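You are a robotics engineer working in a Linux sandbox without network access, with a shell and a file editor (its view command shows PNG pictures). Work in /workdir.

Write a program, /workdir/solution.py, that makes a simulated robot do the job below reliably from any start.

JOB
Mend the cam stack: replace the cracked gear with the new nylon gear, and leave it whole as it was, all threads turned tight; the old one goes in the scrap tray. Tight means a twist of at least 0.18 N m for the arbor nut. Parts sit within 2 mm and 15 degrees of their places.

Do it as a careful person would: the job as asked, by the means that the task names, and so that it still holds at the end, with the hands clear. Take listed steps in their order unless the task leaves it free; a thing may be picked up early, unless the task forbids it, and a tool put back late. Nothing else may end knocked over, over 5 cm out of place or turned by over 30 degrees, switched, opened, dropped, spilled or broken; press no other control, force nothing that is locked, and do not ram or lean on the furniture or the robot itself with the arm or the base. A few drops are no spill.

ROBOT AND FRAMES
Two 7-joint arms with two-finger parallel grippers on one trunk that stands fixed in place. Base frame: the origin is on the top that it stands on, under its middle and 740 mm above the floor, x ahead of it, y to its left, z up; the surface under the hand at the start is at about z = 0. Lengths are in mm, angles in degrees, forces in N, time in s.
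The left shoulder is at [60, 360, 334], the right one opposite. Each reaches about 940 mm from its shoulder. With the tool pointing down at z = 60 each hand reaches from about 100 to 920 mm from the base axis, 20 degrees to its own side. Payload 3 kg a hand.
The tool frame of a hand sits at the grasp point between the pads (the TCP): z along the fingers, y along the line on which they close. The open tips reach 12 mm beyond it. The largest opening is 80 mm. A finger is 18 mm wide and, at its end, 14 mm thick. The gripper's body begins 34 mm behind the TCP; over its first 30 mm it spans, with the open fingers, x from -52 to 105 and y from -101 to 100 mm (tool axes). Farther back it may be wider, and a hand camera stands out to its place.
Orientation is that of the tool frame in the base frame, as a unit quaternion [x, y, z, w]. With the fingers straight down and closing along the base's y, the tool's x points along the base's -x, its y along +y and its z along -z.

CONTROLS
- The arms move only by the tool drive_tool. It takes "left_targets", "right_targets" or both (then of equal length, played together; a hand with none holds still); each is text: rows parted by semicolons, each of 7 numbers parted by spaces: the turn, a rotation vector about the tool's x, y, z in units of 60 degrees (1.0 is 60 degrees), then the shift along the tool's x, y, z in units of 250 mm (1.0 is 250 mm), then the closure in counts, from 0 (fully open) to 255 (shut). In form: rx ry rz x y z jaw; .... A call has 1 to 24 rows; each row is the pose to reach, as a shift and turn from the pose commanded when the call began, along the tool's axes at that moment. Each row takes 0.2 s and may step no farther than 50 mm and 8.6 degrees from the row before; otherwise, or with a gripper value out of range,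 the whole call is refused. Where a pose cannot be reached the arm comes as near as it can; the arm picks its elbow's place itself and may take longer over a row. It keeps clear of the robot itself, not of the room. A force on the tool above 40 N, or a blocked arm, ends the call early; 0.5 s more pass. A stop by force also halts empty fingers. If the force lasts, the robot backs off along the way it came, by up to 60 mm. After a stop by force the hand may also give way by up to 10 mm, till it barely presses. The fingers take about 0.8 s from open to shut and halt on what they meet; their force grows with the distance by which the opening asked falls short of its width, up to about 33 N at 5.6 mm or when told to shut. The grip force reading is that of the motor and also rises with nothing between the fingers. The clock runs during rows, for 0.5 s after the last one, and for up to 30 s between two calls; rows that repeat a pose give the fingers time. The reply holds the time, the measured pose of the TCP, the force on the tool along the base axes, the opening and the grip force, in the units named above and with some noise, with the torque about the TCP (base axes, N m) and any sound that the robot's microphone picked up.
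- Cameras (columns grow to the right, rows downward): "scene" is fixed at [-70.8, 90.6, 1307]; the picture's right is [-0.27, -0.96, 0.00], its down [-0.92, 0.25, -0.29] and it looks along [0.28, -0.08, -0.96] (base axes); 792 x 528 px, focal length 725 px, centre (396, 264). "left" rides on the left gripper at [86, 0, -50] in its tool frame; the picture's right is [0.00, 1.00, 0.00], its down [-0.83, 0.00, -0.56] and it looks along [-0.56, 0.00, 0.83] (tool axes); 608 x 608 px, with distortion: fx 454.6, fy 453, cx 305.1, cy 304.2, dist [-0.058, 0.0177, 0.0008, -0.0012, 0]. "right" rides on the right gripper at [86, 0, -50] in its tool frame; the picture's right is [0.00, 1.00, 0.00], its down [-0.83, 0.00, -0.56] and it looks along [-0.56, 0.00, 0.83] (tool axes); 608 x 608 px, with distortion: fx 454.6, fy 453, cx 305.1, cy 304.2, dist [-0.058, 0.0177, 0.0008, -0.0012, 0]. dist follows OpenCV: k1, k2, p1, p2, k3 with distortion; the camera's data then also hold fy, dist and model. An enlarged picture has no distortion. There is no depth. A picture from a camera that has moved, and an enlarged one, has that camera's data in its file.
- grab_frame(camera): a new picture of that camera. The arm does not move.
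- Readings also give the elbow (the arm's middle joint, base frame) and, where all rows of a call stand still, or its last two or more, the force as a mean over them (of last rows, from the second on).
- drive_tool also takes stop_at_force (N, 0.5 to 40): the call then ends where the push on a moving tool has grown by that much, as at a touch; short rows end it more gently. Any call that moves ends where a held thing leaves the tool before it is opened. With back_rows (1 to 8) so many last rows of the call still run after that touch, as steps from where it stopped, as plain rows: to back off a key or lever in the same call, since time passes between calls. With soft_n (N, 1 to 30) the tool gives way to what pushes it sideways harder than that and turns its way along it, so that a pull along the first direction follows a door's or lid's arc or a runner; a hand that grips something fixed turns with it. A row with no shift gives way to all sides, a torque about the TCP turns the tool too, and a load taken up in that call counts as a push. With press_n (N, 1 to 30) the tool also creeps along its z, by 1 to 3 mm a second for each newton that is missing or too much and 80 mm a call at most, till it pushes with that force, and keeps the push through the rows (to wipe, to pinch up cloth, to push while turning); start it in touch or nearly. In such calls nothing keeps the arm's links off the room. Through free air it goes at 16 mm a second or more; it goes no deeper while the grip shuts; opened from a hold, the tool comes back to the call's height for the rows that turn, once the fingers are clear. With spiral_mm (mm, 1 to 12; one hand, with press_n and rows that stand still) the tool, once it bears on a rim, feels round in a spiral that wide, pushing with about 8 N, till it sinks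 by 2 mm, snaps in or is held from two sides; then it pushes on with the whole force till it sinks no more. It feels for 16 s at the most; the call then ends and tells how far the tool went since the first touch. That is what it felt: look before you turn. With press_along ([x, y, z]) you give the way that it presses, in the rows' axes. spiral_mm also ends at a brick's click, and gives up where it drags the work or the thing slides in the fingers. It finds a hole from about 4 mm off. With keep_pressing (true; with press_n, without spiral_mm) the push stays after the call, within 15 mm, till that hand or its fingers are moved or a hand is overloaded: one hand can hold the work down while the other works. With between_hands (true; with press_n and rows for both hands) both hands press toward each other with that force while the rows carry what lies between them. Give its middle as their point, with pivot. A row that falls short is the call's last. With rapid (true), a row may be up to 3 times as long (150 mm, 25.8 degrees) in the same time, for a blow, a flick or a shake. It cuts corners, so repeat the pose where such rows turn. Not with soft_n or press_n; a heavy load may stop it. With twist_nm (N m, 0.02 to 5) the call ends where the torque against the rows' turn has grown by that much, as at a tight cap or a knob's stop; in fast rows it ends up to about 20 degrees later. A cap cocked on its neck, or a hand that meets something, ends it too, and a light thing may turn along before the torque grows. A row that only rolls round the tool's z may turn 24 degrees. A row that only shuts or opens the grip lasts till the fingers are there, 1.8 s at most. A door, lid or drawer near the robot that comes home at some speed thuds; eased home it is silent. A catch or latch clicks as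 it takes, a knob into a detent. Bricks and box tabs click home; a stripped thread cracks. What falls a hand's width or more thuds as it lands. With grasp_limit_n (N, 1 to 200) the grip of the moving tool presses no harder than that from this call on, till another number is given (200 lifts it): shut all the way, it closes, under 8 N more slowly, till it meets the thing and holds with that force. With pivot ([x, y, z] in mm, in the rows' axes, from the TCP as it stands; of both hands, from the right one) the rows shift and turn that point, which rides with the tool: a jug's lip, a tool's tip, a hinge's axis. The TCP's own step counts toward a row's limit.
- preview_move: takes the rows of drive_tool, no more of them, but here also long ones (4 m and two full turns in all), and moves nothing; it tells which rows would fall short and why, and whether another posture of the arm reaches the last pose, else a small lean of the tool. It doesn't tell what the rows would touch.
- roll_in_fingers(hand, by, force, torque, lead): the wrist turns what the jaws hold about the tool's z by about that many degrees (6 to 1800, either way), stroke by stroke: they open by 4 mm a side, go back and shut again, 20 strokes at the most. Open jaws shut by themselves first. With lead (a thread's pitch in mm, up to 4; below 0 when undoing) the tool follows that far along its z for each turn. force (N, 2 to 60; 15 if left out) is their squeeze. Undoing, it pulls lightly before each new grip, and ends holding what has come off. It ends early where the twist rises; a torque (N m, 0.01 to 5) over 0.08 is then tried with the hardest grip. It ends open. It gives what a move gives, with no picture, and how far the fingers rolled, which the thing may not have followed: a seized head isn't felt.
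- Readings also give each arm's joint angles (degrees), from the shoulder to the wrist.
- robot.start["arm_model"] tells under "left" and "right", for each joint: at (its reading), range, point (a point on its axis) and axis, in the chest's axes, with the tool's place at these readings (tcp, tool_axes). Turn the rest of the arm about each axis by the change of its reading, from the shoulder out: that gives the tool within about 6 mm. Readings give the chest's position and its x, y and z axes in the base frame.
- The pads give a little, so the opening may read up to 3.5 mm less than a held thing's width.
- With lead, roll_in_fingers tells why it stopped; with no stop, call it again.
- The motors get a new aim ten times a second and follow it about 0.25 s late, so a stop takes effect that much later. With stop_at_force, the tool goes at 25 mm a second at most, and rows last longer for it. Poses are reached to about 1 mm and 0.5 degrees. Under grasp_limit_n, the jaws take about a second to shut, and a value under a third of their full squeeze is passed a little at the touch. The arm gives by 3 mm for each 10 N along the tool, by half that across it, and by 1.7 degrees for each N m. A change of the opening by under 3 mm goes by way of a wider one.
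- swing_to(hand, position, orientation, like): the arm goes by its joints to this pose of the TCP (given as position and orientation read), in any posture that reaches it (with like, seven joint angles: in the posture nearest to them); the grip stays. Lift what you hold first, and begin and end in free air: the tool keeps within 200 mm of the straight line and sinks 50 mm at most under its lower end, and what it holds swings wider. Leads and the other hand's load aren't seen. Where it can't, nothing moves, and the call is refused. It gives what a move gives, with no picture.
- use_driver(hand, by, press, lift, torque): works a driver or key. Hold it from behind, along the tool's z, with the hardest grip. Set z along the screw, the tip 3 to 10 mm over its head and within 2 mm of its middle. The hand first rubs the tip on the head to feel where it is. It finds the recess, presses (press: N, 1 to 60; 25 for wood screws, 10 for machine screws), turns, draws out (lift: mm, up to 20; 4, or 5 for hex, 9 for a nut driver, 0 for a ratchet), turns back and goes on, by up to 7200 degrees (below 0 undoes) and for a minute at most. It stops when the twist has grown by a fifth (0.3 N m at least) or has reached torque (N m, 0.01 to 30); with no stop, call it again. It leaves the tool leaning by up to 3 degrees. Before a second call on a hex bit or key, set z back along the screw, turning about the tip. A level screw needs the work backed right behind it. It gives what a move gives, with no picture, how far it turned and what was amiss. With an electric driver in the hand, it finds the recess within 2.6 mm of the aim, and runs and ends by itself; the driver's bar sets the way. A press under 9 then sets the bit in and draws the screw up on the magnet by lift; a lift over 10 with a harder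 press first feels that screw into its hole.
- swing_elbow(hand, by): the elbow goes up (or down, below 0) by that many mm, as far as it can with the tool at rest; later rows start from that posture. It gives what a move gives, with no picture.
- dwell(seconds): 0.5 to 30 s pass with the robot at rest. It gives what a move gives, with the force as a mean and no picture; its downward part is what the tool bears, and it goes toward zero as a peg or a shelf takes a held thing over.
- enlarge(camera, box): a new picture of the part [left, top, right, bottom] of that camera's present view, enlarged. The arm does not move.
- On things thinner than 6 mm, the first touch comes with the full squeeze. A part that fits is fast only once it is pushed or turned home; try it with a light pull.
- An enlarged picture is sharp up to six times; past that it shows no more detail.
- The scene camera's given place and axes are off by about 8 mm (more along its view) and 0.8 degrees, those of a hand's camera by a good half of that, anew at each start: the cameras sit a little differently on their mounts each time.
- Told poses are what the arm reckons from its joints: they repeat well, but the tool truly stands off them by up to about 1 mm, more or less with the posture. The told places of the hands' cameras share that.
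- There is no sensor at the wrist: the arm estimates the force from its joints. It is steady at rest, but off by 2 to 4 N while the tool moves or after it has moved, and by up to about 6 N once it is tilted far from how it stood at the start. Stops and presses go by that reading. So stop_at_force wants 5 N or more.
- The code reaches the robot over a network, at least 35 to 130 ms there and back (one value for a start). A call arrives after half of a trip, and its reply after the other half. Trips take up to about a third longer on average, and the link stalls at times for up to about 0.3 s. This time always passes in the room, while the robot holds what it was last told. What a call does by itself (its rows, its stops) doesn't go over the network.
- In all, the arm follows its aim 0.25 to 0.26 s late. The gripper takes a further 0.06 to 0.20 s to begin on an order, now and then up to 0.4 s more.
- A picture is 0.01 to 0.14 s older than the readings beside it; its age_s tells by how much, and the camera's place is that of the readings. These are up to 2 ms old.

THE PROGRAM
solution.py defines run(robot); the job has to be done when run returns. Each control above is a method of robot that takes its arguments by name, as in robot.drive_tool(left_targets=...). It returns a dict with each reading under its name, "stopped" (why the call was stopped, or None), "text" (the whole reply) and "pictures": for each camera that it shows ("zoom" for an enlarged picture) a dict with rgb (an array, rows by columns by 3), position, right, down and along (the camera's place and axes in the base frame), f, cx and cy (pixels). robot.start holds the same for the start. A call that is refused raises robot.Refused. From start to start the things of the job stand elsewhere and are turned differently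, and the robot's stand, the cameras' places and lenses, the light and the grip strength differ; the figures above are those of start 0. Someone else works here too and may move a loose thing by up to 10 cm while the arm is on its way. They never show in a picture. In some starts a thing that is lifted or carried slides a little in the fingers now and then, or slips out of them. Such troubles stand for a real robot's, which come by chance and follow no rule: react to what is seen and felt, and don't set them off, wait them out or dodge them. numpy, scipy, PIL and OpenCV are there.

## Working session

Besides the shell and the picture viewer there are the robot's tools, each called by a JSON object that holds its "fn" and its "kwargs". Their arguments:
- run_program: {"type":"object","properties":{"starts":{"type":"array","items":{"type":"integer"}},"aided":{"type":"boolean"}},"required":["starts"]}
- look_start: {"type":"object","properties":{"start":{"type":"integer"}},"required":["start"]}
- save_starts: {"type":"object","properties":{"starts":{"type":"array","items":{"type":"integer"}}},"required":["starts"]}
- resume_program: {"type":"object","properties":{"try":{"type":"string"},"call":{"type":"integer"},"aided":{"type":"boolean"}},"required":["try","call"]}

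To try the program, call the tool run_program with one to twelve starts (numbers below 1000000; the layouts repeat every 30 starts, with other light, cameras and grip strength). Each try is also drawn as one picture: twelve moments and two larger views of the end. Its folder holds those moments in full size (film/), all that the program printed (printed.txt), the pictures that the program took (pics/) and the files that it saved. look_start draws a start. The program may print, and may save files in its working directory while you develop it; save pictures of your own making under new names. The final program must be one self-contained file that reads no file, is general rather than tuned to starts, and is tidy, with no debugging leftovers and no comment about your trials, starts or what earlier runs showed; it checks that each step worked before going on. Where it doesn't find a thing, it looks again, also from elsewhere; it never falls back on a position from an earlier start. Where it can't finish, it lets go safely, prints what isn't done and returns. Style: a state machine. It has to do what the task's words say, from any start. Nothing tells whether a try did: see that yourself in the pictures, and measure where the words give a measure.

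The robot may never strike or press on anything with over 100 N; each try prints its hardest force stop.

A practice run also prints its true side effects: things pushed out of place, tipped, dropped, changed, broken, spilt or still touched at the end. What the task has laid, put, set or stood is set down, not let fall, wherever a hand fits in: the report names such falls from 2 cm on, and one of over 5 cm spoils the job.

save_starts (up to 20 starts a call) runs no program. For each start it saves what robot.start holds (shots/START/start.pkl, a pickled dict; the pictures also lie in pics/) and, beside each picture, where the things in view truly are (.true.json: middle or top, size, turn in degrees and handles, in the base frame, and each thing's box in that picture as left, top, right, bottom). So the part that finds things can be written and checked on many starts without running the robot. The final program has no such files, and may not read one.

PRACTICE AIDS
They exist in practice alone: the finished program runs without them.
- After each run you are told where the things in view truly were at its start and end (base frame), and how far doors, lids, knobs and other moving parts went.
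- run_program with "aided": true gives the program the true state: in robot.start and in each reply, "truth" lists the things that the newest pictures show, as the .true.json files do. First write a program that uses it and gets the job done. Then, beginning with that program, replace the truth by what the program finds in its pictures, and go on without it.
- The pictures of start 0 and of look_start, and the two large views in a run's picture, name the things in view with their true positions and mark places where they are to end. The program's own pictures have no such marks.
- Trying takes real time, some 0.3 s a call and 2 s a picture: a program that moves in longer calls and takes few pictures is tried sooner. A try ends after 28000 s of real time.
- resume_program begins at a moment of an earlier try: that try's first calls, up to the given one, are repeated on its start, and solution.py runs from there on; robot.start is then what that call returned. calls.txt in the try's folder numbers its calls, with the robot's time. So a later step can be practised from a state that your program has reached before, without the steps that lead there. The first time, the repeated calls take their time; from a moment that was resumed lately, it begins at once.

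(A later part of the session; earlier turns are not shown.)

```bash
cd /workdir && cat src/3_*.py src/4_*.py
```

```text
# -------------------------------------------------------------------------------- seeing

class View:
    """An undistorted picture of a hand camera, with the tool's pose at that moment."""

    def __init__(self, arm, picture):
        self.arm, self.tool = arm, arm.pose
        self.opening = float(arm.read("width"))
        self.rgb = np.asarray(picture["rgb"], np.float32)
        self.tone = np.sqrt(self.rgb + 8) * 16
        self.focal = picture["f"]
        self.centre = np.array([picture["cx"], picture["cy"]])
        self.size = self.rgb.shape[0]
        self.hidden = np.zeros(self.rgb.shape[:2], np.uint8)
        self.fields = {}
        axes = np.transpose([picture["right"], picture["down"], picture["along"]])
        self.tool[:3, :3] = Rotation.from_matrix(axes).as_matrix() @ CAMERA_MOUNT[:3, :3].T

    @property
    def camera(self):
        return self.tool @ self.arm.mount

    def pixels(self, seen):
        """Where points that are given in the camera's frame show."""
        return seen[..., :2] / np.maximum(seen[..., 2:], 1) * self.focal + self.centre

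    def project(self, points):
        return self.pixels(carry(inv(self.camera), points))

    def looks_onto(self, pose):
        """Whether the camera sees the pose's x-y plane from above, and not edge-on."""
        eye = place(inv(pose) @ self.camera)
        return eye[2] > 0.3 * norm(eye)

    def hide(self, points):
        """Leave the outline of a convex body out of all fits."""
        hull = cv2.convexHull(np.clip(self.project(points), -9000, 9000).astype(np.int32))
        cv2.fillConvexPoly(self.hidden, hull, 1)
        self.fields = {}

    def hide_fingers(self):
        for box in finger_boxes(self.opening):
            self.hide(carry(self.tool, corners([box + [[-1], [1]]])))

    def shows(self, pixels, border=3):
        inside = np.all((pixels > border) & (pixels < self.size - 1 - border), axis=-1)
        column, row = np.moveaxis(np.clip(pixels, 0, self.size - 1).astype(int), -1, 0)
        return inside & (self.hidden[row, column] == 0)

    def trace(self, seen):
        """Pixels and unit normals of edges that are given in the camera's frame."""
        pixels = self.pixels(seen)
        along = pixels[:, 1] - pixels[:, 0]
        return pixels[:, 0], along[:, ::-1] * [1, -1] / (norm(along, axis=1, keepdims=True) + 1e-12)

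    def field(self, cell):
        """Edge directions as doubled angles, on a grid of about that many pixels a cell."""
        size = int(np.clip(round(self.size / cell / 8) * 8, 32, self.size))
        if size not in self.fields:
            small = cv2.GaussianBlur(cv2.resize(self.tone, (size, size), interpolation=cv2.INTER_AREA), (0, 0), 0.7)
            gx, gy = cv2.Scharr(small, -1, 1, 0) / 32, cv2.Scharr(small, -1, 0, 1) / 32
            power = (gx * gx + gy * gy).sum(axis=2)
            weight = 1 / (power + 6 * np.median(power) + 6)
            weight *= cv2.resize(self.hidden, (size, size), interpolation=cv2.INTER_NEAREST) == 0
            self.fields[size] = np.dstack([weight * term.sum(axis=2) for term in (gx * gx - gy * gy, 2 * gx * gy)])
        return self.fields[size], size / self.size

    def match(self, edges, poses, reach, grain):
        """Slide each pose across the line of sight to where its edges fit; best first."""
        camera = self.camera
        back = inv(camera)
        field, zoom = self.field(grain * self.focal / carry(back, place(poses[0]))[2])
        span = math.ceil(reach / grain)
        padded = np.pad(field, [(span, span), (span, span), (0, 0)])
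        windows = sliding_window_view(padded, (2 * span + 1, 2 * span + 1), axis=(0, 1))
        found = []
        for pose in poses:
            seen = carry(back @ pose, edges)
            pixels, normals = self.trace(seen)
            cells = ((pixels + 0.5) * zoom).astype(int)
            inside = np.all((cells >= 0) & (cells < len(field)), axis=1)
            scores = np.tensordot(doubled(normals[inside]), windows[cells[inside, 1], cells[inside, 0]], 2)
            row, column = np.unravel_index(scores.argmax(), scores.shape)
            across = np.array([column - span, row - span, 0]) / zoom / self.focal * seen[:, 0, 2].mean()
            found.append((scores.max(), shift(*camera[:3, :3] @ across) @ pose))
        return [pose for _, pose in sorted(found, key=lambda entry: -entry[0])]

    def edges_near(self, seen, reach):
        """For each model edge the nearest strong edge of the picture, its normal and a weight."""
        pixels, normals = self.trace(seen)
        scale = self.focal / seen[:, 0, 2].mean()
        span = max(reach * scale, 1.5)
        steps = np.arange(-span - 1, span + 1.01, 0.5)
        line = (pixels[:, None] + steps[:, None] * normals[:, None]).astype(np.float32)
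        smooth = cv2.GaussianBlur(self.tone, (0, 0), 1.1)
        profile = cv2.remap(smooth, line[..., 0], line[..., 1], cv2.INTER_LINEAR, borderMode=cv2.BORDER_REPLICATE)
        slope, steps = norm(profile[:, 2:] - profile[:, :-2], axis=2), steps[2:-2]
        before, here, after = slope[:, :-2], slope[:, 1:-1], slope[:, 2:]
        merit = np.sqrt(here) * (here >= before) * (here >= after) * np.exp(-0.7 * (steps / span) ** 2)
        best = np.arange(len(merit)), merit.argmax(axis=1)
        peak = 0.25 * (before[best] - after[best]) / (before[best] - 2 * here[best] + after[best] - 1e-6)
        found = pixels + (steps[best[1]] + np.clip(peak, -0.5, 0.5))[:, None] * normals
        weight = np.clip(here[best] / 5 - 0.2, 0, 1) * (merit[best] > 0) * self.shows(pixels)
        return found, normals / scale, weight

    def agreement(self, edges, pose, grain):
        """How well the edges that should show do show, from 0 to 1."""
        seen = carry(inv(self.camera) @ pose, edges)
        pixels, normals = self.trace(seen)
        shown = self.shows(pixels)
        field, zoom = self.field(grain * self.focal / max(seen[:, 0, 2].mean(), 20))
        column, row = ((pixels[shown] + 0.5) * zoom).astype(int).T
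        return (field[row, column] * doubled(normals[shown])).sum() / max(shown.sum(), 0.4 * len(shown))


def doubled(normals):
    x, y = normals.T
    return np.c_[x * x - y * y, 2 * x * y].astype(np.float32)


def adjust(sights, leeway, reaches):
    """Robust fit of parameters; sights(parameters) lists views with edges in their camera's frame."""
    values = np.zeros(len(leeway))
    stiffness = np.diag((0.5 / np.array(leeway, float)) ** 2)
    for reach in reaches:
        targets = [view.edges_near(seen, reach) for view, seen in sights(values)]

        def misfit(trial):
            return np.concatenate([((view.pixels(seen[:, 0]) - found) * normals).sum(axis=1)
                                   for (view, seen), (found, normals, _) in zip(sights(trial), targets)])

        error = misfit(values)
        slopes = np.array([(misfit(values + 0.01 * unit) - error) / 0.01 for unit in np.eye(len(values))])
        trust = np.concatenate([weight for _, _, weight in targets])
        for _ in range(4):
            weighted = slopes * trust / (1 + (4 * error / reach) ** 2)
            change = -np.linalg.solve(weighted @ slopes.T + stiffness, weighted @ error + stiffness @ values)
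            values, error = values + change, error + change @ slopes
    return values


LEVEL = (9, 9, 0.3, 0.02, 0.02, 9)
STEADY = (9, 9, 9, 0.4, 0.4, 0.4)
FREE = (9, 9, 9, 15, 15, 15)
FOUND = 0.5
SURE = 0.62
CERTAIN = 0.72


def fit_pose(view, edges, pose, leeway, reaches=(1.6, 1.2, 0.8, 0.5, 0.4)):
    """Refine a pose; returns how well it agrees with the view, and the pose."""
    back = inv(view.camera)
    fitted = nudge(pose, adjust(lambda step: [(view, carry(back @ nudge(pose, step), edges))], leeway, reaches))
    return view.agreement(edges, fitted, 0.62 * reaches[-1]), fitted


def best_of(fits):
    return max(fits, key=lambda fit: fit[0])


def fit_level(view, thing, guess, reach, spin):
    """Fit a thing that stands level within reach and spin of the guess."""
    guesses = [guess @ turn(z=angle) for angle in np.arange(-spin, spin + 1, 2.0)]
    rough = view.match(thing.edges, guesses, reach, 1.6 if reach > 20 else 1.0)[0]
    return fit_pose(view, thing.edges, shift(z=place(guess)[2] - place(rough)[2]) @ rough, LEVEL,
                    (5, 3, 2, 1.4, 1, 1))


def fit_face(view, part, face, guess, reach):
    """Fit one face of a part that lies about as the guess does, but spun by any angle."""
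    edges, key = np.vstack(face), face[1]
    if not part.period:
        # Plain rings hardly show their tilt, so it keeps close to that of the guess. Each of them has to show.
        score, pose = fit_pose(view, edges, view.match(edges, [guess], reach, 0.25)[0], STEADY, (0.5, 0.3, 0.4))
        return min(score, *(5 * view.agreement(ring, pose, 0.25) - 0.95 for ring in face)), pose
    spun = [guess @ turn(z=spin) for spin in np.arange(0, part.period, 2.5)]
    pose = fit_pose(view, edges, view.match(edges, spun, reach, 0.6)[0], FREE)[1]
    pose = view.match(key, [pose @ turn(z=spin) for spin in np.arange(0, 360, part.period)], 1, 0.3)[0]
    keyed = fit_pose(view, key, pose, (1, 1, 0.1, 0.1, 0.1, 60), (1, 0.7, 0.5))[1]
    return fit_pose(view, edges, pose @ turn(z=part.period * round(yaw(inv(pose) @ keyed) / part.period)), FREE)


def leanings(view, part, guess, reach):
    """A few distinct ways in which a plain ring of the part's size may lie near the guess."""
    rim, key = part.top
    ring = np.vstack([contour(np.median(norm(rim[:, 0, :2], axis=1)), rim[0, 0, 2], 60),
                      contour(norm(key[0, 0, :2]) - 0.4, key[0, 0, 2], 20)])
    centred = guess @ shift(z=part.height / 2)
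    sight = place(centred) - place(view.camera)
    guesses = [shift(*sight * depth) @ centred @ turn(x, y) @ shift(z=-part.height / 2)
               for x, y, depth in grid(range(-48, 49, 6), range(-48, 49, 6), (-0.1, -0.05, 0, 0.05))
               if math.hypot(x, y) < 50]
    picked = []
    guesses = [pose for pose in guesses if view.looks_onto(pose @ shift(z=part.height))]
    for pose in view.match(ring, guesses or [guess], reach, 1.3)[:120]:
        if all(tilt(inv(other) @ pose) > 11 for other in picked):
            picked.append(pose)
    if part.period:
        return picked[:5]
    # A plain ring shows its tilt well only where that is steep.
    fitted = [fit_pose(view, edges, view.match(edges, [pose], 3, 0.6)[0], FREE)[1]
              for edges in (part.edges, carry(part.overturn, np.vstack(part.underside))) for pose in picked[:5]]
    return picked[:5] + [pose for pose in fitted if tilt(pose) > 20]


def fit_part(view, part, guess, reach, either_face=True):
    """Fit a part near the guess however it leans; returns the agreement and the pose."""
    # The underside of a cam or gear fits its top rather well too; of the boss under the nut only half shows.
    faces = [(part.top, np.eye(4), 1), (part.underside, part.overturn, 0.92 if part.period else 1.5)]
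    sight = part.middle(guess) - place(view.camera)
    faces_look_alike = not part.period and abs(sight @ guess[:3, 2]) > 0.975 * norm(sight)
    if faces_look_alike or not either_face:
        faces = [faces[tilt(guess) > 90]]

    def fits(guesses, within):
        for lying, (face, flip, credit) in itertools.product(guesses, faces):
            score, pose = fit_face(view, part, face, lying @ flip, within)
            score *= credit * view.looks_onto(part.lying(pose) @ shift(z=part.height))
            doubt = 0 if part.period else 0.15 * min(tilt(part.lying(pose)) / 20, 1)
            yield score - doubt, pose

    guess = part.lying(guess)
    plain = best_of(fits([shift(*sight * depth) @ guess for depth in (-0.025, 0, 0.025)], reach))
    if plain[0] > CERTAIN + 0.05:
        return plain
    return best_of([plain, *fits([levelled(guess), shift(*sight * 0.05) @ guess], reach),
                    *fits(leanings(view, part, guess, reach), 3)])


def fit_nut_on_edge(view, nut, guess, reach):
    """Fit the nut standing on its knurl near the guess; returns the agreement and the pose."""
    middle, eye = nut.middle(guess), place(view.camera)
    headings = bearing(guess[:3, 2]) + np.arange(-90, 90 if on_edge(guess) else 270, 10)
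    fits = []
    for heading, depth in itertools.product(headings, (-0.04, 0, 0.04)):
        axle = shift(*middle + (middle - eye) * depth) @ turn(z=heading) @ turn(y=90)
        facing = axle @ turn(z=bearing(carry(inv(axle), eye))) @ shift(z=-nut.height / 2)
        outline = nut_flank(carry(inv(facing), eye))
        rough = view.match(np.vstack([outline, KNURL]), [facing], reach, 0.6)[0]
        score, pose = fit_pose(view, outline, rough, (9, 9, 9, 0.02, 0.02, 9), (1.2, 0.8, 0.5, 0.5))
        fits.append((1.25 * score * min(view.agreement(KNURL, pose, 0.3) / 0.4, 1), pose))
    return best_of(fits)


def calibrate_on_pads(view):
    """Correct the camera's mount by where the finger pads show in a whole view."""
    arm, edges = view.arm, pad_edges(view.opening)
    offsets = grid((0, -7, 7), (0, -7, 7), sorted(range(-28, 29), key=abs))
    guesses = [view.camera @ shift(*offset) @ turn(z=roll) @ inv(arm.mount)
               for offset in offsets for roll in (0, -0.8, 0.8, -1.6, 1.6)]
    rough = view.match(edges, guesses, 8, 0.5)[0]
    score, seen_at = fit_pose(view, edges, rough, (5, 5, 5, 0.2, 0.2, 0.2), (1, 0.7, 0.5, 0.4))
    if score < 0.55:
        raise Setback("the %s camera does not show the finger pads" % arm.side)
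    arm.mount = inv(seen_at) @ view.camera
    arm.pad_view = view


def calibrate_on_thing(arm, views, edges, pose):
    """Refine the mount and a level thing's pose together from views of it; returns the pose."""
    mount, pads = arm.mount, pad_edges(arm.pad_view.opening)

    def sights(values):
        back = inv(nudge(mount, values[:6]))
        strays = values[12:].reshape(-1, 3)
        return [(arm.pad_view, carry(back, pads))] + [
            (view, carry(back @ inv(view.tool) @ shift(*stray) @ nudge(pose, values[6:12]), edges))
            for view, stray in zip(views, strays)]

    leeway = [2, 2, 2, 0.4, 0.4, 0.4, 9, 9, 0.1, 0.02, 0.02, 3] + [0.15] * (3 * len(views))
    values = adjust(sights, leeway, (3, 2, 1.2, 0.8, 0.6, 0.5))
    arm.mount = nudge(mount, values[:6])
    return nudge(pose, values[6:12])


CELL = 2.0
PLAN = np.stack(np.meshgrid(np.arange(0, 680, CELL), np.arange(-600, 620, CELL), indexing="ij"), axis=2)
# Colours as log ratios against the board's: red over green, blue over green, and brightness.
COLOURS = {"red": (0.85, 0.0, None), "blue": (-0.14, 0.47, None), "green": (-0.31, -0.27, None),
           "yellow": (0.37, -0.69, None), "white": (0.18, 0.12, 0.75), "black": (0.15, 0.15, -0.5),
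           "slate": (0.09, 0.26, -0.2), "steel": (0.18, 0.12, None)}


def disc(inner, outer):
    """Averaging kernel for the plan, over a ring of these radii."""
    span = np.arange(-math.ceil(outer / CELL), math.ceil(outer / CELL) + 1) * CELL
    radius = np.hypot(*np.meshgrid(span, span))
    ring = (radius >= inner) & (radius <= outer)
    return ring.astype(np.float32) / ring.sum()


def peaks(merit, size, least):
    """Places of the plan where the merit is the highest within about that size, best first."""
    best = (merit >= cv2.dilate(merit, np.ones((int(size),) * 2, np.uint8))) & (merit > least)
    return PLAN[best][np.argsort(-merit[best])].tolist()


class Plan:
    """A whole view laid onto the level of the board, with colours relative to the board's."""

    def __init__(self, view):
        self.view = view
        colours, self.seen = self.lay(BOARD_TOP)
        smooth = cv2.GaussianBlur(colours, (0, 0), 1.2)
        green = 1.5 * smooth[..., 1] - smooth[..., 0] - 0.5 * smooth[..., 2]
        patches = self.seen & (green > np.percentile(green[self.seen], 93) - 0.11)
        patches = cv2.morphologyEx(patches.astype(np.uint8), cv2.MORPH_OPEN, np.ones((7, 7), np.uint8))
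        count, labels, stats, _ = cv2.connectedComponentsWithStats(patches)
        self.board = np.isin(labels, [k for k in range(1, count) if stats[k, cv2.CC_STAT_AREA] > 1500])
        self.reference = np.median(colours[self.board if self.board.any() else self.seen], axis=0)

    def lay(self, level):
        pixels = self.view.project(np.dstack([PLAN, np.full(PLAN.shape[:2], level)])).astype(np.float32)
        logs = np.log(cv2.GaussianBlur(self.view.rgb, (0, 0), 0.9) + 4)
        colours = cv2.remap(logs, pixels[..., 0], pixels[..., 1], cv2.INTER_LINEAR, borderMode=cv2.BORDER_REPLICATE)
        return colours, self.view.shows(pixels)

    def likeness(self, colour, level):
        colours, seen = self.lay(level)
        colours -= self.reference
        *hue, light = COLOURS[colour]
        chroma = colours[..., [0, 2]] - colours[..., [1]]
        along, across = chroma @ hue / norm(hue), abs(chroma @ [hue[1], -hue[0]]) / norm(hue)
        like = np.clip((along - 0.8 * across) / norm(hue) * 1.5, 0, 1)
        if norm(hue) < 0.3:
            like *= np.clip((0.6 - along) / 0.2, 0, 1)
        if light:
            like *= np.clip(colours.mean(axis=2) / light, 0, 1.2) ** 2
        return (like * seen).astype(np.float32), seen

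    def by_colour(self, thing, allowed):
        """Places where a patch of the thing's colour and size stands out, best first."""
        like, seen = self.likeness(thing.colour, BOARD_TOP + 11)
        size = min(thing.radius, 54)

        def mean_over(inner, outer):
            kernel = disc(inner, outer)
            return cv2.filter2D(like, -1, kernel) / np.maximum(cv2.filter2D(np.float32(seen), -1, kernel), 0.4)

        merit = mean_over(0.3 * size, 0.8 * size) - mean_over(1.2 * size, 1.2 * size + 9)
        return peaks(merit * (allowed & (cv2.filter2D(np.float32(seen), -1, disc(0, size)) > 0.92)), size, 0.08)

    def by_shape(self, part, allowed):
        """Places where edges run round as a part's rim and its bore do, best first."""
        colours, seen = self.lay(BOARD_TOP + 12)
        gx, gy = np.gradient(colours, axis=(0, 1))
        power = (gx * gx + gy * gy).sum(axis=2)
        weight = seen / (power + 8 * np.median(power[seen]))
        field = [np.float32(weight * term.sum(axis=2)) for term in (gx * gx - gy * gy, 2 * gx * gy)]

        def roundness(inner, outer):
            kernel = disc(inner, outer)
            angle = 2 * np.arctan2(*(np.indices(kernel.shape) - len(kernel) // 2)[::-1])
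            return sum(cv2.filter2D(term, -1, kernel * wave(angle)) for term, wave in zip(field, (np.cos, np.sin)))

        merit = np.minimum(roundness(0.9 * part.radius - 1, part.radius + 1), roundness(3, 7))
        return peaks(merit * allowed, part.radius, 0.2)


# ---------------------------------------------------------------------------------- arms

class Chain:
    """Kinematics of one arm, with its elbow kept upright."""

    def __init__(self, model, chest):
        self.at = np.array(model["at"], float)
        self.low, self.high = np.array(model["range"], float).T
        self.low[3] = 30
        self.points = np.array(model["point"]) + chest
        self.axes = np.array(model["axis"], float)
        self.tool = shift(*(np.array(model["tcp"]) + chest))
        self.tool[:3, :3] = Rotation.from_matrix(np.transpose(model["tool_axes"])).as_matrix()
        self.solved = {}

    def forward(self, joints):
        """Tool pose, and a point and the axis of each joint."""
        link, points, axes = np.eye(4), [], []
        for point, axis, angle in zip(self.points, self.axes, joints - self.at):
            points.append(carry(link, point))
            axes.append(link[:3, :3] @ axis)
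            link = link @ shift(*point) @ turn(*(axis * angle)) @ shift(*-point)
        return link @ self.tool, np.array(points), np.array(axes)

    def solve(self, goal):
        """Joint angles for the goal and their least distance from a limit (below 0: out of reach)."""
        key = goal.round(3).tobytes()
        if key not in self.solved:
            self.solved[key] = self.home_in(goal)
        return self.solved[key]

    def forearm(self, goal):
        """Frame of the forearm with the tool at the goal: at the wrist, y along its axis, z away from the elbow."""
        _, points, axes = self.forward(self.solve(goal)[0])
        along = axes[4] * np.sign(axes[4] @ (points[5] - points[3]))
        frame = shift(*points[5])
        frame[:3, :3] = np.transpose([np.cross(axes[5], along), axes[5], along])
        return frame

    def home_in(self, goal):
        away = place(goal) - self.points[0]
        joints = np.array([self.axes[0, 2] * bearing(away), 10, 0, 125, 0, 50, 0])
        joints[6] = self.axes[6, 2] * (heading_of(goal) - heading_of(self.forward(joints)[0]))
        for _ in range(25):
            tool, points, axes = self.forward(joints)
            error = step_to(tool, goal) * [1, 1, 1, 3, 3, 3]
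            if norm(error) < 1:
                middle = (self.low + self.high) / 2
                joints = middle + wrap(joints - middle)
                return joints, np.minimum(joints - self.low, self.high - joints).min()
            rates = np.c_[np.radians(np.cross(axes, place(tool) - points)), 3 * axes]
            rates[2] = 0
            change = np.linalg.solve(rates @ rates.T + 0.02 * np.eye(7), rates @ error)
            joints = joints + change / max(1, abs(change).max() / 25)
        return joints, -90.0


def paced(poses, stride):
    """Poses along a path, one for each row, easing in and out."""
    steps = [step_to(a, b) for a, b in zip(poses, poses[1:])]
    marks = np.cumsum([0] + [max(norm(s[:3]) / stride, norm(s[3:]) / 8.2, 1e-6) for s in steps])
    count = math.ceil(marks[-1])
    shares = np.cumsum([0.3, 0.7] + [1] * (count - 1) + [0.3]) if count > 1 else np.ones(1)
    where = np.interp(shares / shares[-1] * marks[-1], marks, range(len(marks)))
    legs = np.minimum(where.astype(int), len(steps) - 1)
    return [nudge(poses[leg], steps[leg] * (at - leg)) for leg, at in zip(legs, where)]


class Aim:
    """Estimate of the commanded pose. Rows count from it, and friction scatters the tool round it."""

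    SCATTER = np.diag([0.45] * 3 + [0.25] * 3) ** 2

    def __init__(self, measured):
        self.pose, self.doubt = measured, 3 * self.SCATTER

    def advance(self, goal):
        lever = np.eye(6)
        lever[:3, 3:] = np.radians(np.cross(np.eye(3), place(goal) - place(self.pose))).T
        self.pose, self.doubt = goal, lever @ self.doubt @ lever.T + 0.01 * self.SCATTER

    def correct(self, measured):
        miss = step_to(self.pose, measured)
        if miss @ inv(self.doubt + self.SCATTER) @ miss > 40:
            self.doubt = self.doubt + 9 * self.SCATTER
        gain = self.doubt @ inv(self.doubt + self.SCATTER)
        self.pose, self.doubt = nudge(self.pose, gain @ miss), self.doubt - gain @ self.doubt


class Arm:
    """One arm with its gripper and its camera."""

    def __init__(self, robot, side):
        self.robot, self.side = robot, side
        self.reply = robot.start
        self.chain = Chain(robot.start["arm_model"][side], robot.start["chest position"])
        self.shoulder = self.chain.points[0]
        self.aim = Aim(self.pose)
        self.opening = FULLY_OPEN
        self.mount = CAMERA_MOUNT
        self.pad_view = None
        self.load = None
        self.hold = None

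    def read(self, name):
        return np.array(self.reply[self.side + "_" + name], float)

    @property
    def pose(self):
        pose = shift(*self.read("position"))
        pose[:3, :3] = Rotation.from_quat(self.read("orientation")).as_matrix()
        return pose

    def rows(self, poses):
        """The poses as this hand's rows; a turn may run on past half a circle."""
        back, spin, rows = inv(self.aim.pose), np.zeros(3), []
        jaw = round(255 * (1 - self.opening / FULLY_OPEN))
        for pose in poses:
            short = rotvec(back @ pose)
            ways = np.array([short, short * (1 - 360 / max(norm(short), 1e-6))])
            spin = ways[norm(ways - spin, axis=1).argmin()] if norm(spin) > 90 else short
            rows.append(" ".join("%.5f" % v for v in (*spin / 60, *place(back @ pose) / 250)) + " %d" % jaw)
        return {self.side + "_targets": "; ".join(rows)}

    def can_follow(self, poses):
        try:
            return "every row is in reach" in self.robot.preview_move(**self.rows(poses))["text"]
        except self.robot.Refused:
            return False

    def drive(self, poses, **options):
        """Play the poses as rows; returns why the arm stopped early, or None."""
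        while poses:
            poses = paced([self.aim.pose, poses[0]], 48) + poses[1:]
            batch, poses = poses[:21], poses[21:]
            self.reply = self.robot.drive_tool(**self.rows(batch), **options)
            self.aim.advance(batch[-1])
            if self.reply["stopped"] or "out of reach" in self.reply["text"]:
                self.aim = Aim(self.pose)
                return self.reply["stopped"] or "out of reach"
        return None

    def follow(self, *legs):
        """Move through free air along the legs, each a list of poses."""
        poses = [pose for leg in legs for pose in paced(leg, 30 if self.load else 44)]
        stopped = self.drive(poses + poses[-1:])
        self.check_load()
        if stopped:
            raise Setback("the %s arm stopped on its way: %s" % (self.side, stopped))
        self.aim.correct(self.pose)

    def move(self, goal):
        self.follow([self.aim.pose, goal])

    def rise(self, height):
        self.move(shift(z=height) @ self.aim.pose)

    def feel(self, goal, stride, force):
        """Move slowly toward the goal; True if a touch ended the move."""
        start = self.aim.pose
        step = step_to(start, goal)
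        count = math.ceil(max(norm(step[:3]) / stride, norm(step[3:]) / 4, 1))
        stopped = self.drive([nudge(start, step * (k + 1) / count) for k in range(count)], stop_at_force=force)
        self.check_load()
        return bool(stopped)

    def feel_round(self):
        """Bear down on a rim and feel round in a small spiral until the load sinks."""
        self.drive([self.aim.pose] * 3, press_n=8, spiral_mm=3, press_along=(-self.pose[2, :3]).tolist())
        self.aim = Aim(self.pose)
        self.check_load()

    def set_jaws(self, opening):
        self.opening = min(opening, FULLY_OPEN)
        self.drive([self.aim.pose] * 2)

    def holds(self, part):
        return abs(self.read("width") - part.width) < 3.5

    def squeeze(self, part):
        """Grip with the full force, but so that emptied fingers do not shut on the arbor; True if held."""
        self.set_jaws(part.width - 14)
        return self.holds(part)

    def check_load(self):
        if self.load and self.read("width") < self.load.width - 8:
            lost, self.load = self.load, None
            lost.pose = None
            raise Setback("the %s slipped out of the fingers" % lost.name)

    def roll(self, **options):
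        """Turn a nut stroke by stroke; returns why the turning ended early, or None."""
        self.reply = self.robot.roll_in_fingers(hand=self.side, **options)
        self.aim = Aim(self.pose)
        return self.reply["stopped"]

    def raise_elbow(self):
        """Bring the elbow back up if it has drifted sideways."""
        joints = self.read("joint angles")
        if abs(math.sin(math.radians(joints[1])) * math.sin(math.radians(joints[2]))) > 0.1:
            self.reply = self.robot.swing_elbow(hand=self.side, by=200)
            self.aim.correct(self.pose)
            self.check_load()

    def swing(self, goal):
        """Go to the goal by the joints, into the upright posture."""
        self.reply = self.robot.swing_to(
            hand=self.side, position=place(goal).tolist(), like=self.chain.solve(goal)[0].tolist(),
            orientation=Rotation.from_matrix(goal[:3, :3]).as_quat().tolist())
        self.aim = Aim(self.pose)
        self.check_load()
        if self.reply["stopped"]:
            raise Setback("the %s arm stopped in a swing: %s" % (self.side, self.reply["stopped"]))

    def picture(self, point=None, radius=0):
        """The camera's whole view, or the part within radius of a point."""
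        centre, half = np.array([304, 304]), 304
        if point is not None:
            seen = carry(inv(self.pose @ self.mount), point)
            scale = self.robot.start["pictures"][self.side]["f"] / max(seen[2], 20)
            half = int(np.clip(radius * scale, 52, 304))
            centre = np.clip(304 + seen[:2] * scale, half, 608 - half).astype(int)
        box = np.r_[centre - half, centre + half].tolist()
        return View(self, self.robot.enlarge(camera=self.side, box=box)["pictures"]["zoom"])
```

```bash
cd /workdir && cat src/5_*.py; sed -n 1,250p src/6_job.py
```

```text
# ----------------------------------------------------------------------------- the bench

class Bench:
    """What is known of the things, and which room they leave the hands."""

    def __init__(self, arms):
        self.arms = arms
        self.holder, self.tray, self.nut = make_holder(), make_tray(), make_nut()
        self.old_gear, self.new_gear = make_gear("cracked gear", "yellow"), make_gear("nylon gear", "white")
        self.cams = [make_cam(*cam) for cam in CAMS]
        self.things = [self.holder, self.tray, self.new_gear, self.old_gear, *self.cams, self.nut]
        self.stack = [self.old_gear, *self.cams, self.nut]
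        self.board = None
        self.bumps = []
        mast = [grid(range(-30, 91, 15), (-45, -22, 0, 22, 45), (40, 70, 100))]
        mast += [contour(28, z, 10)[:, 0] + [60 - z / 3, 0, 0] for z in range(130, 600, 40)]
        columns = [contour(72, z, 20)[:, 0] + arm.shoulder * [1, 1, 0] for arm in arms for z in range(10, 420, 40)]
        self.mast, self.robot_body = np.vstack(mast), np.vstack(mast + columns)

    def missing(self):
        away = self.stack + [arm.load for arm in self.arms]
        return [thing for thing in self.things if thing.pose is None and thing not in away]

    def loose(self):
        return [thing for thing in self.things if isinstance(thing, Part) and thing.pose is not None]

    def strays(self):
        """Loose parts that lie on the holder or in the tray and do not belong there."""
        return [part for part in self.loose() if not (part is self.old_gear and self.is_scrapped())
                and (part.lies_on(self.holder) or part.lies_on(self.tray))]

    def seat(self, level):
        """Pose of the part that has so many parts of the stack below it."""
        return self.holder.pose @ shift(z=COLLAR_TOP + sum(part.height for part in self.stack[:level]))

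    def is_scrapped(self):
        if self.old_gear.pose is None or self.tray.pose is None:
            return False
        inside = inv(self.tray.pose) @ self.old_gear.lying(self.old_gear.pose)
        return np.all(abs(place(inside) - [0, 0, TRAY_FLOOR]) < [22, 27, 5]) and tilt(inside) < 10

    def on_board(self, points, margin=0):
        pose, half = self.board
        return np.all(abs(carry(inv(pose), points)[..., :2]) < half - margin, axis=-1)

    def set_board(self, plans):
        area = np.any([plan.board for plan in plans], axis=0)
        count, labels, stats, _ = cv2.connectedComponentsWithStats(area.astype(np.uint8))
        if count < 2:
            raise Setback("the board is not in view")
        largest = labels == 1 + stats[1:, cv2.CC_STAT_AREA].argmax()
        centre, _, angle = cv2.minAreaRect(PLAN[largest].astype(np.float32))
        pose = shift(*centre, BOARD_TOP) @ turn(z=(angle + 45) % 90 - 45)
        self.board = pose, abs((PLAN[largest] - centre) @ pose[:2, :2]).max(axis=0) + 3

    def obstacles(self, but=()):
        """Points on all that an arm must not touch; the leaflet leans back behind the board."""
        points = [np.empty((0, 3)), *self.bumps]
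        if self.board:
            pose, half = self.board
            leaflet = grid([half[0] + 15], np.arange(-half[1], half[1], 20), range(0, 270, 22))
            points.append(carry(pose, leaflet + leaflet[:, 2:] * [0.42, 0, 0]))
        points += [carry(thing.pose, thing.surface) for thing in self.things
                   if thing.pose is not None and thing not in but]
        if self.holder.pose is not None and self.holder not in but:
            points += [carry(self.seat(level), part.surface) for level, part in enumerate(self.stack)]
        return np.vstack(points)

    def free_spots(self, part):
        """Places on the board with room for the part."""
        board, half = self.board
        rows = [np.r_[size - 30, np.arange(size - 48, 40 - size, -26), 30 - size] for size in half]
        spots = carry(board, grid(*rows, [0]))
        points = self.obstacles()
        low = points[points[:, 2] < 60, :2]
        if self.tray.pose is not None:
            low = np.vstack([low, place(self.tray.pose)[:2]])
        return [spot for spot in spots if norm(low - spot[:2], axis=1).min() > part.radius + 18]

    def headroom(self, points):
        ground = BOARD_TOP * self.on_board(points) if self.board else BOARD_TOP
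        return (points[:, 2] - ground).min()

    def hide_stack(self, view, levels):
        """Hide the arbor and the lowest parts on it."""
        view.hide(carry(self.holder.pose, np.vstack([contour(13.5, z, 12)[:, 0] for z in (16, COLLAR_TOP)])))
        self.hide_arbor(view, COLLAR_TOP)
        for level, part in enumerate(self.stack[:levels]):
            view.hide(carry(self.seat(level), part.surface))

    def hide_arbor(self, view, above):
        if above < STUD_TOP:
            radius = 6.3 if above < SHOULDER else 4
            view.hide(carry(self.holder.pose, np.vstack([contour(radius, z, 12)[:, 0] for z in (above, STUD_TOP)])))


def sweep(start, goal, swing, floor):
    """Tool poses from start to goal, with the heading turning by swing, no lower than floor."""
    leans = [rotvec(inv(attitude(heading_of(pose), 0)) @ pose) for pose in (start, goal)]
    haste = 3 if abs(swing) > 75 else 1
    poses = []
    for share in np.linspace(0, 1, 31):
        lean = leans[0] * max(0, 1 - haste * share) + leans[1] * max(0, 1 - haste * (1 - share))
        x, y, z = place(start) + share * (place(goal) - place(start))
        poses.append(shift(x, y, max(z, floor)) @ attitude(heading_of(start) + share * swing, 0) @ turn(*lean))
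    return poses


# Poses of the right arm (x, y, z, heading, slant): in free air over the bench, and out of the way.
HUB = (440, -170, 370, -90, 0)
HOME = (400, -400, 500, -110, 0)


class Pilot:
    """Takes the arms from place to place, one at a time, clear of everything known."""

    def __init__(self, bench):
        self.bench = bench
        self.at_rest = set()

    def room(self, arm, tool, opening, points, laden=True):
        """Least distance of the hand, its load and the forearm from the points, and of the hand from the robot."""
        around = np.vstack([points, self.bench.robot_body])
        room = gaps(tool, hand_boxes(opening), around).min()
        if arm.load and laden:
            room = min(room, gaps(tool @ arm.hold, arm.load.box, around).min())
        return gaps(arm.chain.forearm(tool), FOREARM, points).min(initial=room) if room > 0 else room

    def ease(self, arm, tools, opening, points, laden=False):
        """1 or more for poses with room and joint travel to spare, 0 or less for unfit ones."""
        ease, hand = math.inf, corners(hand_boxes(opening))
        for tool in tools:
            ease = min(ease, (self.room(arm, tool, opening, points, laden) - 1) / 8)
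            if ease <= 0 or self.bench.headroom(carry(tool, hand)) < -0.5:
                return 0
            joints, margin = arm.chain.solve(tool)
            if tilt(tool) < 150:
                margin = min(margin, joints[5] - 8)  # a slanted hand needs a bent wrist to be steered
            wrist = place(arm.chain.forearm(tool))
            other_shoulder = norm((wrist - arm.shoulder * [1, -1, 1])[:2])
            mast = norm(self.bench.mast - wrist, axis=1).min()
            ease = min(ease, (margin - 4) / 14, (other_shoulder - 250) / 50, (mast - 70) / 50)
        return ease

    def route(self, arm, goal):
        """Legs of the lowest clear way to the goal."""
        start, points = arm.aim.pose, self.bench.obstacles()
        change = (arm.chain.solve(goal)[0] - arm.read("joint angles")) * arm.chain.axes[:, 2]
        expected = change[[0, 2, 4, 6]].sum()
        swing = expected + wrap(heading_of(goal) - heading_of(start) - expected)
        opening = arm.load.width if arm.load else arm.opening
        hand = corners(hand_boxes(opening))

        def room(tool):
            return min(self.room(arm, tool, opening, points), self.bench.headroom(carry(tool, hand)))

        wanted = min(18, room(start) - 1, room(goal) - 1)
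        for floor in np.arange(min(start[2, 3], goal[2, 3]), 560, 15):
            path = sweep(start, goal, swing, floor)
            if all(room(tool) >= wanted for tool in path):
                return [[start, path[0]], path, [path[-1], goal]]
        return None

    def travel(self, arm, goal, onward=()):
        """Go to the goal if it and the onward poses are in reach; False if not."""
        legs = self.route(arm, goal)
        if not legs or not arm.can_follow([*legs[1][::2], goal, *onward]):
            return False
        arm.follow(*legs)
        return True

    @staticmethod
    def station(arm, x, y, z, heading, slant):
        """A pose that is given for the right arm and mirrored for the left one."""
        side = -np.sign(arm.shoulder[1])
        return shift(x, side * y, z) @ attitude(side * heading, slant)

    def untangle(self, arm):
        """Take the arm up into free air and swing it, by its joints, into its upright posture."""
        hub = self.station(arm, *HUB)
        self.at_rest.discard(arm)
        arm.raise_elbow()
        if not self.travel(arm, hub):
            for aloft in (shift(60, 0, 90) @ arm.pose, shift(*place(hub)) @ attitude(heading_of(arm.pose), 0)):
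                self.travel(arm, aloft)
        if arm.pose[2, 3] < 300:
            arm.feel(shift(z=330 - arm.pose[2, 3]) @ arm.aim.pose, 5, force=15)
        if arm.pose[2, 3] < 200:
            raise Setback("the %s arm cannot rise" % arm.side)
        arm.swing(hub)

    def rest(self, arm):
        """Take the arm out of the way."""
        if arm in self.at_rest:
            return
        home = self.station(arm, *HOME)
        if arm.pose[2, 3] < 390 or not self.travel(arm, home):
            self.untangle(arm)
            self.travel(arm, home)
        self.at_rest.add(arm)

    def call(self, arm):
        """Give this arm the bench to itself."""
        for other in self.bench.arms:
            if other is not arm:
                self.rest(other)
        if arm in self.at_rest:
            self.untangle(arm)
        arm.raise_elbow()

    def fitting(self, arm, choices, opening, points):
        """The first few choices that are easy for the arm, then the first few tight ones."""
        for least, most in [(1, math.inf), (0, 1)]:
            yield from itertools.islice(
                (poses for poses in choices if least < self.ease(arm, poses, opening, points, laden=True) <= most), 8)

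    def go(self, arms, choices, opening, but=()):
        """Take an arm to the first pose of one of the choices, whose other poses it can reach too.

        Earlier arms and choices are preferred. Returns the arm and the choice, or None.
        """
        points = self.bench.obstacles(but)
        for arm, afresh in itertools.product(arms, (False, True)):
            for count, poses in enumerate(self.fitting(arm, choices, opening, points)):
                if count == 0:
                    (self.untangle if afresh else self.call)(arm)
                if not arm.load:
                    arm.opening = opening
                if self.travel(arm, poses[0], poses[1:]):
                    return arm, poses
        return None


# ------------------------------------------------------------------------------- the job

SLANT = 40.0
STEEPEST = 47.0
HOVER = 55.0
STANDOFF = 130.0
SEATED = 3.5
THREADED = 7.0
SQUARE = 9.0
CREEP = 3.5
NUT_LIFT = 3.5
ROLL = 810
TWIST = 45
RETRY_SPINS = (0, 7, -7)
MOST_SETBACKS = 12
MOST_STEPS = 300
# Survey poses for the right arm (x, y, z, heading, slant); the left arm's are mirrored.
STATIONS = [(370, -170, 340, -20, 14), (340, 20, 340, 20, 20), (340, 200, 340, 55, 20)]
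FURTHER_STATIONS = [(250, 230, 330, 30, 30), (240, 0, 330, 0, 34), (380, -60, 330, -70, 10),
                    (380, -330, 360, -40, 20)]
MEETING = (420, -10, 300, 90, 90)


class State(enum.Enum):
    """Each value names the method of Job that does the step and returns the next state."""
    START = "start"
    CHOOSE = "choose"
    CLEAR_AWAY = "clear_away"
    PROCEED = "proceed"
    SEARCH = "search"
    APPRAISE = "appraise"
    UNSCREW = "unscrew"
    LIFT_OFF = "lift_off"
    PARK = "park"
    SCRAP = "scrap"
    FETCH = "fetch"
    TURN_OVER = "turn_over"
    MOUNT = "mount"
    SCREW_DOWN = "screw_down"
    TIGHTEN = "tighten"
    INSPECT = "inspect"
    RECOVER = "recover"
    GIVE_UP = "give_up"
    UNLOAD = "unload"
    RETIRE = "retire"
    REPORT = "report"
    END = None


def headings_round(first, step=15):
    return sorted(np.arange(first - 180, first + 180, step), key=lambda heading: abs(heading - first))


class Job:
    """The state machine's steps."""

    def __init__(self, robot):
        self.robot = robot
        self.arms = [Arm(robot, "right"), Arm(robot, "left")]
        self.bench = Bench(self.arms)
        self.pilot = Pilot(self.bench)
        self.cam_order = list(self.bench.cams)
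        self.placed = 0  # how many parts, from the bottom up, are known to be as wanted
        self.top = np.eye(4)  # pose of the uppermost part relative to its seat
        self.site = None  # where the holder stood before the work made it creep
        self.misfits = 0
        self.awkward_spots = []
        self.foiled_grips = []

    @property
    def wanted(self):
        return [self.bench.new_gear, *self.cam_order, self.bench.nut]

    # -- moving and looking

    def use(self, arm):
        """Work with this arm from now on; its camera is calibrated the first time."""
        self.arm = arm
        if not arm.pad_view:
            calibrate_on_pads(arm.picture())

    def go(self, choices, opening, but=(), arms=None):
        """Go to one of the choices: with the loaded arm, else with the first of the arms that can."""
        arrived = self.pilot.go([self.arm] if self.arm.load else arms or self.arms, choices, opening, but)
        if not arrived:
            return None
        self.use(arrived[0])
        return arrived[1]

    def look(self, point=None, radius=0):
        """A picture with the fingers and their load left out."""
        view = self.arm.picture(point, radius)
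        view.hide_fingers()
        if self.arm.load:
            view.hide(carry(view.tool @ self.arm.hold, self.arm.load.surface * [1.05, 1.05, 1]))
        return view

    def sight_level(self, thing):
        """Measure the holder or the tray again; returns the view."""
        view = self.look(thing.middle(thing.pose), thing.radius + 4)
        unhidden = view.hidden.copy()
        if thing is self.bench.holder:
            self.bench.hide_stack(view, len(self.bench.stack))
        score, pose = fit_level(view, thing, thing.pose, 15, 10)
        view.hidden, view.fields = unhidden, {}
        thing.pose = levelled(pose) if score > SURE else None
        if thing.pose is None:
            raise Setback("the %s is not where it was" % thing.name)
        return view

    def identify(self, part, guess, reach):
        """Look for a loose part near the guess; None unless it fits there, and better than the others do."""
        bench, view = self.bench, self.look(part.middle(guess), part.radius + reach + 3)
        score, pose = fit_part(view, part, guess, reach)
        if part is bench.nut and score < SURE:
            score, pose = best_of([(score, pose), fit_nut_on_edge(view, part, guess, reach)])
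        rivals = [cam for cam in bench.cams if cam is not part and part in bench.cams and score < CERTAIN]
        if score < FOUND or any(fit_part(view, rival, pose, 4)[0] > score for rival in rivals):
            return None
        pose = self.settled(part, pose, view)
        middle = part.middle(pose)
        sight = (middle - place(view.camera)) / norm(middle - place(view.camera))
        offsets = [other.middle(other.pose) - middle for other in bench.loose() if other is not part]
        distinct = all(norm(offset if score > CERTAIN else np.cross(offset, sight)) > 11 for offset in offsets)
        return pose if distinct else None

    def sight_part(self, part):
        """Measure a loose part again."""
        part.pose = self.identify(part, part.pose, 12)
        if part.pose is None:
            raise Setback("the %s is not where it was" % part.name)

    def settled(self, part, pose, view):
        """The pose, made level if it is nearly so, and then set on the ground if it is about there."""
        face = part.lying(pose) @ shift(z=part.height)
        sight = place(face) - place(view.camera)
        if on_edge(pose):
            return shift(*-sight / sight[2] * self.bench.headroom(place(part.stance(pose))[None])) @ pose
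        if tilt(face) > 5:
            return pose
        above = self.bench.headroom(place(face)[None]) - part.height
        return shift(*-sight / sight[2] * above * (above < 2.5)) @ levelled(face) @ inv(face) @ pose

    def sight_load(self):
        """Measure how the part sits between the fingers."""
        arm, part = self.arm, self.arm.load
        view = arm.picture(part.middle(arm.pose @ arm.hold), part.radius + 7)
        score, pose = fit_part(view, part, view.tool @ arm.hold, 10, either_face=part is self.bench.nut)
        if score < FOUND:
            return False
        arm.hold = inv(view.tool) @ pose
        if not part.period:
            arm.hold = arm.hold @ turn(z=heading_of(inv(arm.hold)))
        return True

    def over_stack(self):
        """Look at the holder from above, with the hand as it takes parts off the arbor."""
        holder = self.bench.holder
        above = holder.pose @ shift(z=STUD_TOP + 34)
        if not self.go([[above @ grip_pose(heading, SLANT)] for heading in (0, 30, -30, 60, -60)], FULLY_OPEN):
            raise Stuck("no hand gets over the arbor")
        view = self.sight_level(holder)
        if self.site is None or norm(self.site - place(holder.pose)[:2]) > CREEP:
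            self.site = place(holder.pose)[:2]
        return view

    def over(self, thing):
        """Bring an empty hand's camera close above a thing; None if no hand gets there."""
        above = shift(*place(thing.pose)) @ shift(z=130)
        return self.go([[above @ grip_pose(heading, slant)]
                        for slant in (20, 0) for heading in headings_round(0, 30)], FULLY_OPEN)

    def on_arbor(self, view, part, level):
        """Fit a part on the arbor; returns the agreement and how it is raised and spun from its seat."""
        seat = self.bench.seat(level)
        height = place(inv(self.bench.holder.pose) @ seat)[2]
        self.bench.hide_arbor(view, height + part.height)
        spins = [spin for spin in np.arange(-30, 31, 2.5) if 2 * abs(spin) <= part.period]
        guesses = [seat @ shift(z=rise) @ turn(z=spin)
                   for rise in np.arange(0, STUD_TOP - height + 2, 3.0) for spin in spins]
        score, pose = fit_pose(view, part.edges, view.match(part.edges, guesses, 2, 0.6)[0], (2, 2, 9, 0.5, 0.5, 9))
        rise = place(inv(seat) @ pose)[2]
        return score * (apart(seat, pose) < 6 and rise > -4), shift(z=rise) @ turn(z=yaw(inv(seat) @ pose))

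    def sight_top(self):
        """Check which part is uppermost on the arbor and how it sits there; returns the view."""
        stack, view = self.bench.stack, self.over_stack()
        level = len(stack) - 1
        unsorted = stack[0] is self.bench.old_gear and stack[-1] in self.bench.cams
        score, self.top, part = best_of(
            (*self.on_arbor(view, part, level), part) for part in (stack[1:] if unsorted else stack[-1:]))
        if score < SURE:
            self.placed = min(self.placed, level)
            raise Setback("the %s is not on the arbor" % stack.pop().name)
        if unsorted:
            stack.remove(part)
            stack.append(part)
            self.cam_order[:level] = stack[1:]
        return view

    def spot(self, plan, thing):
        """Try to find a thing in a survey view, checking each likely place in an enlargement."""
        bench = self.bench
        board, half = bench.board
        offset = PLAN - place(board)[:2]
        allowed = (offset[..., 0] < half[0] + 25) & (abs(offset[..., 1]) < half[1] + 150)
        for other in bench.loose():
            allowed &= norm(PLAN - place(other.pose)[:2], axis=2) > 0.6 * other.radius
        places = plan.by_colour(thing, allowed)[:3]
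        if isinstance(thing, Part):
            places[1:1] = plan.by_shape(thing, allowed)[:2]
        for x, y in places:
            guess = shift(x, y, BOARD_TOP)
            if isinstance(thing, Part):
                thing.pose = self.identify(thing, guess, 14)
            else:
                rough = fit_level(plan.view, thing, guess, 70, 180)[1]
                score, pose = fit_level(self.look(thing.middle(rough), thing.radius + 8), thing, rough, 8, 4)
                thing.pose = levelled(pose) if score > FOUND else None
            if thing.pose is not None:
                return

    def spot_on_arbor(self, part):
        """Try to find a lost part on the arbor: slid back onto it, or perched on the stud."""
        bench, view = self.bench, self.over_stack()
        score, perched = fit_part(view, part, bench.holder.pose @ shift(z=SHOULDER + 5), 20)
        if self.on_arbor(view, part, len(bench.stack))[0] > SURE:
            bench.stack.append(part)
        elif score > CERTAIN and carry(inv(bench.holder.pose), part.middle(perched))[2] > SHOULDER + 2:
            part.pose = perched

    def survey(self, station):
        """Take a whole view from a survey pose; None if the arm cannot get there."""
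        arm = self.arm if self.arm.load else self.arms[0]
        if not self.go([[self.pilot.station(arm, *station)]], FULLY_OPEN, arms=[arm]):
            return None
        view = self.look()
        if self.bench.holder.pose is not None:
            self.bench.hide_stack(view, len(self.bench.stack))
        return Plan(view)

    # -- handling

    def descend(self, part, grip, axis):
        """Bring the open fingers down round a part, along its axis."""
        arm = self.arm
        arm.move(shift(*axis * (part.height + 4)) @ grip)
        if arm.feel(shift(*axis * 3) @ grip, 3.5, force=8) or arm.feel(grip, 1.5, force=8):
            if norm(place(arm.pose) - place(grip)) > 2.5:
```

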